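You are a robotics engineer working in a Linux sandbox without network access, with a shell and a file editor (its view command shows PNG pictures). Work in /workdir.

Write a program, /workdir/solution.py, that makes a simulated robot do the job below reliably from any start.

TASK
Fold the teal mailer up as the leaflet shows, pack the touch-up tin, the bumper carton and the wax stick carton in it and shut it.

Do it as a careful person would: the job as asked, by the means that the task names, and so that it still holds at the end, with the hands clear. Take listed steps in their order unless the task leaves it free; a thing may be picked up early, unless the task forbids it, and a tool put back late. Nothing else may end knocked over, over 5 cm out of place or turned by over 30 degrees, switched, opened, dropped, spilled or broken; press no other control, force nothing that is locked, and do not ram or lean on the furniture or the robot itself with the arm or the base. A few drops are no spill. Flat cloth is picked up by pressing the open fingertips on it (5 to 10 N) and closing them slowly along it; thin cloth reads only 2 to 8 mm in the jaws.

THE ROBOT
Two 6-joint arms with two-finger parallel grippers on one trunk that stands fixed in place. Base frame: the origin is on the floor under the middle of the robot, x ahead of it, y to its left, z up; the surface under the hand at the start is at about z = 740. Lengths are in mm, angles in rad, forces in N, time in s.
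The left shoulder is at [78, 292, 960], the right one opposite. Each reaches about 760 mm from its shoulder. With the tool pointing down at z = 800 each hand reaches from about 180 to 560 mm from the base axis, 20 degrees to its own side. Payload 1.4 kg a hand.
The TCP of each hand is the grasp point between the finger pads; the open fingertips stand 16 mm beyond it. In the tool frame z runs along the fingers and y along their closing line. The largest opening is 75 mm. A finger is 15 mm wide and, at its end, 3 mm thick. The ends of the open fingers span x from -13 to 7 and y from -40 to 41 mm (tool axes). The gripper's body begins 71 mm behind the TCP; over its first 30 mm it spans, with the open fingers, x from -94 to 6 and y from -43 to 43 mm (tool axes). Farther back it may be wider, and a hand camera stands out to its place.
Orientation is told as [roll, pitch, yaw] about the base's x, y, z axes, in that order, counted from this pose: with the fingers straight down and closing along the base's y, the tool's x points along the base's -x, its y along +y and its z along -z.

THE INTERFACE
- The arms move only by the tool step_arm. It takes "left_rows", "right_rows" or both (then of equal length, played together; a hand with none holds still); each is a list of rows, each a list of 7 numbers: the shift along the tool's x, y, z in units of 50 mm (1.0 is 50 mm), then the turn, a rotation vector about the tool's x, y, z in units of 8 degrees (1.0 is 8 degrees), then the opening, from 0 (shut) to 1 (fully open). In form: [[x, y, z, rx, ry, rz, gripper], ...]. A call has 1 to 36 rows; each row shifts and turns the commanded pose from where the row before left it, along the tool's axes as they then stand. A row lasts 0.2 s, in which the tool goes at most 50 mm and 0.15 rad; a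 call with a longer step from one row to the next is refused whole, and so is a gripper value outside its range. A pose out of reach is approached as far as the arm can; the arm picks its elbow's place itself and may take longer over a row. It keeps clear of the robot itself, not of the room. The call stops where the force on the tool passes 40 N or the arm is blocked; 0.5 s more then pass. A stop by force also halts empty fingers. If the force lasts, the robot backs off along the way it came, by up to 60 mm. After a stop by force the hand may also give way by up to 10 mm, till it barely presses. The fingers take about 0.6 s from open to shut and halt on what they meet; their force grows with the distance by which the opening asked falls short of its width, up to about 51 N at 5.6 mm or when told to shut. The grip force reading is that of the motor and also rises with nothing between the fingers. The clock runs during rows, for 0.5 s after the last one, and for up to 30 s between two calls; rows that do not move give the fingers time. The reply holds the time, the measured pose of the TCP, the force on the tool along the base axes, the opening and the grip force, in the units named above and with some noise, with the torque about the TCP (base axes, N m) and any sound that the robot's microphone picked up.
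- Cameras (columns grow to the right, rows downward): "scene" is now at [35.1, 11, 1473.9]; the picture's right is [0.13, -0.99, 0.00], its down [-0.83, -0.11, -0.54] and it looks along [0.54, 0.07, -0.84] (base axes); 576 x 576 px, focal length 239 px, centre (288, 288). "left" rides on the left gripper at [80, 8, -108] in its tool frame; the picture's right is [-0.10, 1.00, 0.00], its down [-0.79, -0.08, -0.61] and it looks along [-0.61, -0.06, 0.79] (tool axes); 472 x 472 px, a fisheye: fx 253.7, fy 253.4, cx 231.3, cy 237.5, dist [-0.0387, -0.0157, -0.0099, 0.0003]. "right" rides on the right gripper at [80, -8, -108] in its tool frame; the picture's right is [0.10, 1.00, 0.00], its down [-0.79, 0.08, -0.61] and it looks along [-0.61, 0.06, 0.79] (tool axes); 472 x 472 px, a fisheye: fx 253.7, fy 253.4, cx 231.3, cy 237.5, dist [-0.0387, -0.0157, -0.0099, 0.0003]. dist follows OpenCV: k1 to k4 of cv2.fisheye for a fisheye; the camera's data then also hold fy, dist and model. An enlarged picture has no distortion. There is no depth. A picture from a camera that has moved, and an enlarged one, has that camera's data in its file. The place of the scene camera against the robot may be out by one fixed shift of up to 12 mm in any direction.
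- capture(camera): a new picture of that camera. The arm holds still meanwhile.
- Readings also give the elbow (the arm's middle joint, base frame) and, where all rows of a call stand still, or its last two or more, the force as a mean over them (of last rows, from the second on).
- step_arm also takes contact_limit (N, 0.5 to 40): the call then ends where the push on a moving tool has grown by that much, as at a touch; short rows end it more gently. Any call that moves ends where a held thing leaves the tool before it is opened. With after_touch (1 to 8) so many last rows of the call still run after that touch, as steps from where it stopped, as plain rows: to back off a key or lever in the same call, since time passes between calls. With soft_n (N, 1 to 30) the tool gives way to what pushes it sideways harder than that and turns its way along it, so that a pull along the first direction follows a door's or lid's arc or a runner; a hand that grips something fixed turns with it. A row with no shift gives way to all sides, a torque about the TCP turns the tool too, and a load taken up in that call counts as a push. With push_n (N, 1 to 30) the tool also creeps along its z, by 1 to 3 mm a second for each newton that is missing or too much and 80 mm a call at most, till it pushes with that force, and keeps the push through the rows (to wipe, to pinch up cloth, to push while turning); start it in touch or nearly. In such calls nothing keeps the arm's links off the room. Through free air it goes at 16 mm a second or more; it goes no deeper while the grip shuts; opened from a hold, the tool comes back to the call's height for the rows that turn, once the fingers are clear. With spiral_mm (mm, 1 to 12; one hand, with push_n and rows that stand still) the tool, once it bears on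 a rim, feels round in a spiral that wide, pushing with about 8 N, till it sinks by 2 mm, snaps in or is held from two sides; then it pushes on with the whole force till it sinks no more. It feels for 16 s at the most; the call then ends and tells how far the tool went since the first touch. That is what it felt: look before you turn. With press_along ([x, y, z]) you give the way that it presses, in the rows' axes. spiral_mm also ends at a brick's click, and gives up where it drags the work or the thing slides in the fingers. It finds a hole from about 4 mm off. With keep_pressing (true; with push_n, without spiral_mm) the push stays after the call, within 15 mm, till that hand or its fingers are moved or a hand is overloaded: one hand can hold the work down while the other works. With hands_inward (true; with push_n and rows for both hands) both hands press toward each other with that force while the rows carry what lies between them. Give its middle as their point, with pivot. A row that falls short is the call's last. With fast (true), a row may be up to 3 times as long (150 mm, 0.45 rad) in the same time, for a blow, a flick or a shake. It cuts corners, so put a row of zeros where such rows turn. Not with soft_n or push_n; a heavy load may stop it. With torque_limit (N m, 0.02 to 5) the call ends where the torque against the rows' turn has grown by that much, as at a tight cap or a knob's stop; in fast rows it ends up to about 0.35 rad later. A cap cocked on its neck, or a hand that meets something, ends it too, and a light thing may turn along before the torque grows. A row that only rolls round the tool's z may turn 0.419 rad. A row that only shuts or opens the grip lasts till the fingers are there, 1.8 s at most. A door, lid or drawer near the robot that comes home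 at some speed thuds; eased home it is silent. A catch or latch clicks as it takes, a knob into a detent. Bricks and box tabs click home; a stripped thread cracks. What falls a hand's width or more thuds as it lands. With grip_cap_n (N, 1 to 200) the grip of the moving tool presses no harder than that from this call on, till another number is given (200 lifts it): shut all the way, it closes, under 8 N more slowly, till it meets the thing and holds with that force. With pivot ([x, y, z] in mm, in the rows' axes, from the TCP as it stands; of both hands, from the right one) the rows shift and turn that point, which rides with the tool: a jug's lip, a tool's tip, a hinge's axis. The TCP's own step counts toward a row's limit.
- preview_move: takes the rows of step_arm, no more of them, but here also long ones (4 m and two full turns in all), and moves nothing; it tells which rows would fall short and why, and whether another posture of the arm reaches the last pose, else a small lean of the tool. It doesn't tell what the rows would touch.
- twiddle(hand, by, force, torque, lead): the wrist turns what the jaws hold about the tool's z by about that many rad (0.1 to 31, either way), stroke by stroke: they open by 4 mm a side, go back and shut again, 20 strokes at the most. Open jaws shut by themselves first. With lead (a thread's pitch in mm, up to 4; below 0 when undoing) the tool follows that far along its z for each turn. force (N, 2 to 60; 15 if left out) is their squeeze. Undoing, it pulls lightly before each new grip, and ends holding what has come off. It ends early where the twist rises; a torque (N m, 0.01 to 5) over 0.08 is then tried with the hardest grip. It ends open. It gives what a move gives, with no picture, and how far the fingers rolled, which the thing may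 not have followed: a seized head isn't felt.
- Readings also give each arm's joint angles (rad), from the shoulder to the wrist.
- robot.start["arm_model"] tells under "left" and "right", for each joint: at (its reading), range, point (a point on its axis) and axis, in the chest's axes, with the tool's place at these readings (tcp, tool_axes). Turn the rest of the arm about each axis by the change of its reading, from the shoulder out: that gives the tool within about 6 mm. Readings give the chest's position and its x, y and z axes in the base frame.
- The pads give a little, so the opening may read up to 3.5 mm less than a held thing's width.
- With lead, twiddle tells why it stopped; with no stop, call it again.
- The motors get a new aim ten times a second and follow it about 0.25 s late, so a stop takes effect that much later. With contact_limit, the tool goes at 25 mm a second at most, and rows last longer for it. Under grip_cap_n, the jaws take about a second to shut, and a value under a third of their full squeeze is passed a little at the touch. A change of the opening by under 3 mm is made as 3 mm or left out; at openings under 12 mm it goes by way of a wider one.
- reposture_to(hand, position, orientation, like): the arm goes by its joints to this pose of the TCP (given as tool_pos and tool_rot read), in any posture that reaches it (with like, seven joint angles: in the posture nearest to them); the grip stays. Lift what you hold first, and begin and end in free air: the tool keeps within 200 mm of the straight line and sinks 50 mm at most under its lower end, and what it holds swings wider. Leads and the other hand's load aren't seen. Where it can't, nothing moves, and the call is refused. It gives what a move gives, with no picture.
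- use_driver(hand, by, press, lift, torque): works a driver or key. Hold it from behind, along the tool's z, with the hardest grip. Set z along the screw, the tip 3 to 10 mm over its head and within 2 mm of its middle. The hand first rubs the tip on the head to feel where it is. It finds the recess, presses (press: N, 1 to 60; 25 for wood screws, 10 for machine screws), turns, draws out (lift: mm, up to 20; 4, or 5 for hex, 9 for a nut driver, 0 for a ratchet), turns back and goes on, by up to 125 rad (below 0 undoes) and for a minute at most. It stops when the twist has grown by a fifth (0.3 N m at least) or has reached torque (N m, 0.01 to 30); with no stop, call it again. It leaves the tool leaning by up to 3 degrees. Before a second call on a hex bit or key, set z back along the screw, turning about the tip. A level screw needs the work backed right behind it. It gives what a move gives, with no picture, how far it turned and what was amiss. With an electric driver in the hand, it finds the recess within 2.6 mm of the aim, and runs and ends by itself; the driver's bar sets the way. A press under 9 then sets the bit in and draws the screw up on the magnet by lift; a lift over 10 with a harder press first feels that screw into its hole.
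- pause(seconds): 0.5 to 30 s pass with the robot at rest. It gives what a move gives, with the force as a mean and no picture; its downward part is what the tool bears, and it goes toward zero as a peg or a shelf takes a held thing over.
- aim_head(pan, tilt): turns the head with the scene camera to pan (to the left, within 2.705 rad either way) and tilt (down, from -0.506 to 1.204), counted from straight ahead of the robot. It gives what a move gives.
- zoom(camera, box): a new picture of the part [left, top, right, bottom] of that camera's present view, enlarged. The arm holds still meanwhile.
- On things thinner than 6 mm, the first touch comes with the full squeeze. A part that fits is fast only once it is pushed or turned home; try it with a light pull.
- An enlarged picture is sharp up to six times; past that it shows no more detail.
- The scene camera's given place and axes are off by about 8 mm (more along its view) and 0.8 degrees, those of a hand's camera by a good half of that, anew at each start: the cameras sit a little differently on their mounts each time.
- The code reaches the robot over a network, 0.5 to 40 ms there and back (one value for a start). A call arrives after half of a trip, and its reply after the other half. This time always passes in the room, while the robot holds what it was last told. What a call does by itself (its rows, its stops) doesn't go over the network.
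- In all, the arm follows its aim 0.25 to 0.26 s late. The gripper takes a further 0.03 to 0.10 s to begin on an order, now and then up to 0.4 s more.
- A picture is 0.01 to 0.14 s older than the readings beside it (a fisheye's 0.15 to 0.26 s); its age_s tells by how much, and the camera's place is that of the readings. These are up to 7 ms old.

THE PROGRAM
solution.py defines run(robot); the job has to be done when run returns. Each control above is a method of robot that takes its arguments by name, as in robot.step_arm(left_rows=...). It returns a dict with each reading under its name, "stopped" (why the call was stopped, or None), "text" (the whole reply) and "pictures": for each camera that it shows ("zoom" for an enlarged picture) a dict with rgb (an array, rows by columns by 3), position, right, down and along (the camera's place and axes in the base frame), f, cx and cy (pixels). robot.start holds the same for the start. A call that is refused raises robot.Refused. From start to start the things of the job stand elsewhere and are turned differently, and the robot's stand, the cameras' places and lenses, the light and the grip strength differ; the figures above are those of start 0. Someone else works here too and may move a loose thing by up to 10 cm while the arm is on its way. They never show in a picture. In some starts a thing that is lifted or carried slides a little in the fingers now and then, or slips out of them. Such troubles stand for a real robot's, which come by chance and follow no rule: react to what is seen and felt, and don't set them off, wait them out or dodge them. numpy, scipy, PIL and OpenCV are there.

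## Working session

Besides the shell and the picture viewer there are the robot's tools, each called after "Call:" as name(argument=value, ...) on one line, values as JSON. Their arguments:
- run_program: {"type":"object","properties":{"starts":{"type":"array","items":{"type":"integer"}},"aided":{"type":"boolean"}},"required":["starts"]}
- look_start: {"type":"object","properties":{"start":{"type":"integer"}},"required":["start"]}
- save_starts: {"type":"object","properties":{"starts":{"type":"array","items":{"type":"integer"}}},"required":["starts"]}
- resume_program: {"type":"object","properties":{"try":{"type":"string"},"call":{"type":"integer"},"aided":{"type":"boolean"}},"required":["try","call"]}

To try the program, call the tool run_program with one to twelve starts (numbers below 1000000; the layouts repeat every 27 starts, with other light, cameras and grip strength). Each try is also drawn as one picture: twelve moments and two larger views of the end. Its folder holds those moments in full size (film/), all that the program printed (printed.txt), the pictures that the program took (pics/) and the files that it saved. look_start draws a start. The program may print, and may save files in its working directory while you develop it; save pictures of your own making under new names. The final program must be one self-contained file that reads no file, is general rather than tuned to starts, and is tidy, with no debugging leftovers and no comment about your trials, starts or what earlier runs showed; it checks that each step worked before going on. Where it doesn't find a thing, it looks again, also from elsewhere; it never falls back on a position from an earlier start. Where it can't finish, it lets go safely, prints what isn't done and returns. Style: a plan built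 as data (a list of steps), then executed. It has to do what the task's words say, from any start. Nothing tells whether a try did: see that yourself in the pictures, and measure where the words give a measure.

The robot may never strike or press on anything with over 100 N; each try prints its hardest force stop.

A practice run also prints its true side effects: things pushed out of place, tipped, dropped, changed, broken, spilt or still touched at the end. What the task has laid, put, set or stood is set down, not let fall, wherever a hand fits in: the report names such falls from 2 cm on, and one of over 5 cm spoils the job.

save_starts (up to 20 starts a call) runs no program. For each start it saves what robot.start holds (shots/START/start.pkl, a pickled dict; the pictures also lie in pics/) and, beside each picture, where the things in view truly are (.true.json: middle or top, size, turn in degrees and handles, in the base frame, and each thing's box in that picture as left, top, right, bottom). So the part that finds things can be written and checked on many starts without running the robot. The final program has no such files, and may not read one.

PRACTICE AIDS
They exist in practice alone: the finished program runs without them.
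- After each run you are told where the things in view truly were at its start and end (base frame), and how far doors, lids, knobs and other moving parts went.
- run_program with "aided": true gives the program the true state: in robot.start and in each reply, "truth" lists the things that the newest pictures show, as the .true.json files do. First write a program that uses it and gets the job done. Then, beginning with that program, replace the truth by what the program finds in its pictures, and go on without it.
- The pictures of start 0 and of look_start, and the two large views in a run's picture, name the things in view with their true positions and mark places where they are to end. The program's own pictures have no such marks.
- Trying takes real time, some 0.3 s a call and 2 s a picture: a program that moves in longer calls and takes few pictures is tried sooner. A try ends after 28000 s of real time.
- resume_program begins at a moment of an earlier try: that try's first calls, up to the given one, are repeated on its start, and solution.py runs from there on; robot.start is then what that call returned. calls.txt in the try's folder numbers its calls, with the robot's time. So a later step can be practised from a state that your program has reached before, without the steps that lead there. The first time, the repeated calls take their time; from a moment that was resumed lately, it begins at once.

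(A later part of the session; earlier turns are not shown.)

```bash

def crease_front(bot, hand, u=-20):
    """A shut finger takes the raised front wall by its edge, bends it over and presses it down."""
    def way(angle, clear=0, force=0, **more):
        (c, s), (cos, sin), off = cos_sin(angle), cos_sin(max(angle, 90)), clear + 4.5
        R = aim(350, np.interp(angle, (60, 140), (7, 22)), np.interp(angle, (60, 140), (90, 125)))
        at = u, -56.4 - 69 * c + 12 * cos - off * sin, max(69 * s - 12 * sin - off * cos, 4)
        return Way(at, R, 0, (0, force * s, force * c), **more)

    first = way(bot.angles['front'], 8)
    bot.go(hand, first.moved((0, 0, 90)), first.moved((0, 0, 30)), settle=2)
    bot.look(hand, {'front': 8})
    now = bot.angles['front']
    bot.go(hand, way(now, 8, step=8), way(now))
    for low, high in ((now, 90), (90, 140)):
        if low < high:
            braced(bot, hand, *[way(a, force=3, step=10, creases={'front': a}) for a in sweep(low, high, 7)])
    press_wall(bot, hand, 'front', u, way(140).R)
    braced(bot, hand, *[way(a, creases={'front': max(a, 96)}) for a in sweep(145, 82, 5)])
    bot.go(hand, way(82, 5).moved((0, 0, 60)), settle=2)
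    bot.look(hand, {'front': 8, 'left front ear': 12, 'right front ear': 12})


def straighten(bot, hand, wall, top):
    """Pushes the front or the back wall upright from outside."""
    def way(angle, clear=0, away=0, force=0, **more):
        if wall == 'back':
            return back_way(angle, clear, 78 + .9 * away, force=(0, -force, 0), **more)
        R, at = aim(270, 56, 180), apply(fold({wall: angle})[wall], (90, -105, -HALF_CARD - clear - 10))
        return Way(at - away * R[:, 2], R, 0, (0, force, 0), **more)

    near = 100 if wall == 'back' else 60
    bot.go(hand, way(bot.angles[wall], 14, 150), way(bot.angles[wall], 14, near), settle=2)
    bot.look(hand, {wall: 6})
    now = bot.angles[wall]
    bot.go(hand, way(now, 14), way(now))
    firmly(bot, hand, [way(a, force=1.5, creases={wall: a}) for a in (*sweep(now, top, 3), top)])
    bot.wait(2)
    bot.go(hand, way(top), way(80, 10, step=6), way(80, 10, near), settle=2)
    bot.look(hand, {wall: 6})
    bot.go(hand, way(80, 10, 150))


# ---- Ears, wings and side walls ----

Flap = namedtuple('Flap', 'crease v radii aims clear top force pushes_from loose')
LOW_AIMS = ((275, 58, 178), (270, 58, 172), (270, 58, 165), (275, 58, 170))
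HIGH_AIMS = ((280, 58, 180), (272, 58, 148), (270, 56, 110), (270, 54, 100))
FLAPS = {'front ear': Flap(100, -78.4, (44, 33, 42), LOW_AIMS, 12, 155, 1.2, 100, {'front': 4}),
         'back ear': Flap(100, 85.4, (44, 33, 42), HIGH_AIMS, 12, 155, 1.2, 100, {'back': 4}),
         'wing': Flap(92.4, 186, (46, 38, 46), HIGH_AIMS, 14, 160, 2, 15, {'lid': 3})}


def fold_flap(bot, hand, name):
    """A shut finger sweeps an ear or a wing round its crease, far enough that it springs back to a right angle."""
    flap = FLAPS[name]

    def way(angle, clear=0, back=0, force=0, **more):
        X = bot.shape(hand, name, **{name: angle})
        R = aim(*[np.interp(angle, (0, 45, 90, 150), values) for values in zip(*flap.aims)])
        off = HALF_CARD + 4 + clear + np.interp(angle, (-45, 0), (8, 0))
        at = apply(X, (flap.crease + np.interp(angle, (0, 90, 140), flap.radii), flap.v, -off))
        return Way(at - back * R[:, 2], R, 0, X[:3, 2] * force, **more)

    now = bot.angle(hand, name)
    bot.go(hand, way(now, flap.clear, 130), way(now, flap.clear, 55), settle=2)
    bot.look(hand, {name: 6, **flap.loose})
    now, rest = bot.angle(hand, name), .575 * flap.top
    bot.go(hand, way(now, 12, step=12))
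    stops = [now] + [a for a in (min(now + 50, 50), 95) if a > now + 5] + [flap.top]
    for low, high in itertools.pairwise(stops):
        bot.go(hand, *[way(a, force=flap.force * (a > flap.pushes_from), step=8, creases={name: a})
                       for a in sweep(low, high, 5)])
    bot.wait(3)
    bot.go(hand, *[way(a, step=10, creases={name: max(a, rest)}) for a in sweep(flap.top, rest - 10, 5)],
           way(rest - 10, 6, 40), way(rest - 10, 6, 70), settle=2)
    bot.look(hand, {name: 10, **flap.loose})


def turn_side(bot, hand, v):
    """Raises a side wall; one finger then holds it up while the other turns the inner wall over the ears."""
    def creases(outer, bend):
        top = np.interp(bend, (40, 55, 125, 140), (8, 15, 80, 88))
        return {'outer': outer, 'top': top, 'inner': bend - top}

    def point(outer, bend, along, off=0):
        return apply(bot.shape(hand, 'inner', **creases(outer, bend)), (179.2 + along, v, -HALF_CARD - off))

    def way(at, lean=57, gap=0, inward=0, down=0, **more):
        return Way(at, turn('y', lean) @ aim(270, 30, 90), gap, (-inward, 0, -down), (2, gap / 2, 16), **more)

    def rising(outer, along, gap, bend=40):
        inward, up = 2.5 * cos_sin(65 - outer)
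        return way(point(outer, bend, along, 1), 57, gap, inward, -up, step=8, creases=creases(outer, bend))

    def turning(bend, along):
        at = point(90, bend, along)
        span = at - (104.8, v, min(np.interp(bend, (55, 125), (60, 54)), at[2]))  # from the finger on the outer wall
        inward, down = (np.interp(bend, (55, 90, 125, 150, 180), x) for x in ((4, 2.5, 2, 1, 0), (3, 5.5, 5, 4, 2)))
        return way(at, math.atan2(span[2], -span[0]) / DEG, norm(span) + np.interp(bend, (95, 115), (3, 0)),
                   inward, down, step=8, creases=creases(90, bend))

    u, _, z = apply(bot.shape(hand, 'inner'), EDGES['inner'])
    bot.go(hand, way((290, v, 90)), way((275, v, 30), step=15), settle=2)
    bot.go(hand, way((max(u, 230) + 14, v, 7), step=5), way((max(u - z, 200), v, 6), step=6),
           way(point(0, 50, 30, 1), step=5), way(point(0, 50, 13, 1), step=5))
    extra = firmly(bot, hand, [rising(*x) for x in ((8, 13, 0), (20, 13, 0), (35, 13, 0), (50, 13, 0), (63, 13, 6),
                                                    (74, 14, 16), (83, 15, 26, 48))])
    firmly(bot, hand, [turning(*x) for x in ((55, 16), (70, 16), (81, 16), (92, 17), (103, 17), (114, 18), (125, 19),
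                                             (135, 22), (139, 33), (140, 45), (141, 48), (153, 48), (163, 48))], extra)


def roll_side(bot, hand, v=-8):
    """Rolls a side wall over the ears, pinches its two layers and wipes down them until both tabs have clicked."""
    def way(z, gap, down=0, u=100, **more):
        return Way((u, v, z), aim(270, 30, 90), gap, (0, 0, -down), **more)

    bot.clicks = 0
    if bot.angle(hand, 'outer') > 70 and bot.angle(hand, 'top') + bot.angle(hand, 'inner') > 140:
        bot.go(hand, way(110, 50).moved((0, -40, 0)), way(75, 50, u=92), way(28, 50, u=92, step=8))
    else:
        turn_side(bot, hand, v)
    for grip in (8, 11, 14):
        bot.go(hand, way(28, 20, u=98, step=3), way(30, 0), settle=5, grip_cap_n=200)
        bot.go(hand, way(30, 14), settle=3)
        bot.go(hand, way(30, 0), settle=8, grip_cap_n=grip)
        for z, down in ((26, 5), (22, 10), (19, 14), (18, 17)):
            bot.go(hand, way(z, 0, down, step=2), settle=4)
            if bot.clicks > 1:
                break
        bot.go(hand, *[way(20, 0, down * t) for t in (.75, .5, .25, 0)], settle=2)
        bot.go(hand, way(20, 24), settle=4)
        bot.go(hand, way(24, 24, u=99), grip_cap_n=200)
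        if bot.clicks > 1:
            bot.latched.add(hand)
            bot.angles.update(sided(hand, {'top': 81, 'inner': 99, 'front ear': 90, 'back ear': 90, 'front': 90, 'back': 88}))
            break
    bot.go(hand, way(100, 24, u=99).moved((0, -40, 0)), settle=2)


# ---- Shutting the lid ----

def bend_tuck(bot, hand):
    """The hand that holds the tuck flap turns it round its crease."""
    for lid, tuck in ((3, 25), (4, 55), (4, 75)):
        bot.go(hand, tuck_way(bot, 0, down=6, step=8, lid=lid, tuck=tuck))


def shut_lid(bot, hand):
    """Takes the bent tuck flap over from the other hand, steers it in behind the front wall and presses the lid home.

    The fingers straddle the corner between lid and flap, so that their opening sets the angle of the two.
    """
    def straddling(lid, tuck, along, tilt, clear=0, force=0, step=6):
        X, R = fold({**bot.angles, 'lid': lid, 'tuck': tuck}), turn('x', tilt) @ aim(0, 28, 180)
        on_tuck, sign = apply(X['tuck'], (0, 235 + along, -HALF_CARD - clear)), np.sign(R[1, 1])
        on_lid, normal = apply(X['lid'], (0, 235, -HALF_CARD - clear)), X['lid'][:3, 2]
        gap = min((on_lid - on_tuck) @ normal / (sign * R[:, 1] @ normal), OPEN)
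        return Way(on_tuck, R, gap, R[:, 2] * force, (2, -sign * gap / 2, 16), {'lid': lid, 'tuck': tuck}, step)

    def pressing(lid, tilt, gap, force, clear=0):
        X, R = bot.shape(hand, 'lid', lid=lid), turn('x', tilt) @ aim(0, 28, 180)
        return Way(apply(X, (0, 200, -HALF_CARD - clear)), R, gap, X[:3, 2] * force,
                   (2, np.sign(R[1, 1]) * gap / 2, 16), {'lid': lid}, 5)

    other = OTHER[hand]
    bot.go(hand, Way((170, 0, 240), aim(330, 28, 180), 45),
           straddling(bot.angles['lid'], bot.angles['tuck'], 44, 0, 45, step=25), settle=2)
    bot.look(hand, {'lid': 4, 'tuck': 4})
    lid, tuck = bot.angles['lid'], bot.angles['tuck']
    bot.go(hand, straddling(lid, tuck, 44, 0, 6), straddling(lid, tuck + 2, 44, 0, 0, 3), settle=2)
    bot.go(other, tuck_way(bot, 0), tuck_way(bot, 16), settle=3)
    out = tuck_way(bot, 16, 42, step=10)
    bot.go(other, out, out.moved((75, 0, 10), 15), out.moved((130, 0, 30)), READY)
    bot.hold = None
    for lid, *rest in ((12, 84, 44, 0), (18, 94, 43, 0), (24, 102, 42, 0), (32, 108, 40, 2), (45, 112, 38, 10),
                       (57, 112, 35, 20), (63, 110, 32, 26), (68, 108, 31, 30)):
        bot.go(hand, straddling(lid, *rest, force=3 if lid < 50 else 5.5), settle=2)
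    bot.go(hand, pressing(66, 25, 50, 5), pressing(68, 15, 70, 5), settle=2)
    for lid, force in ((76, 6), (84, 6), (90, 6), (92, 7)):
        bot.go(hand, pressing(lid, 5, 70, force), settle=3)
    bot.wait(3)
    bot.go(hand, *[pressing(90, 5, 70, *x) for x in ((4, 0), (0, 0), (0, 10), (0, 60))], settle=3)
    bot.angles['tuck'] = 88
    bot.go(hand, READY)
    bot.wait(8)
    bot.go(hand, Way((170, -60, 110), aim(340, 45, 170)), settle=2)
    bot.look(hand, {'lid': 12, 'tuck': 4}, moved=5)


E
```

```text
(no output)
```

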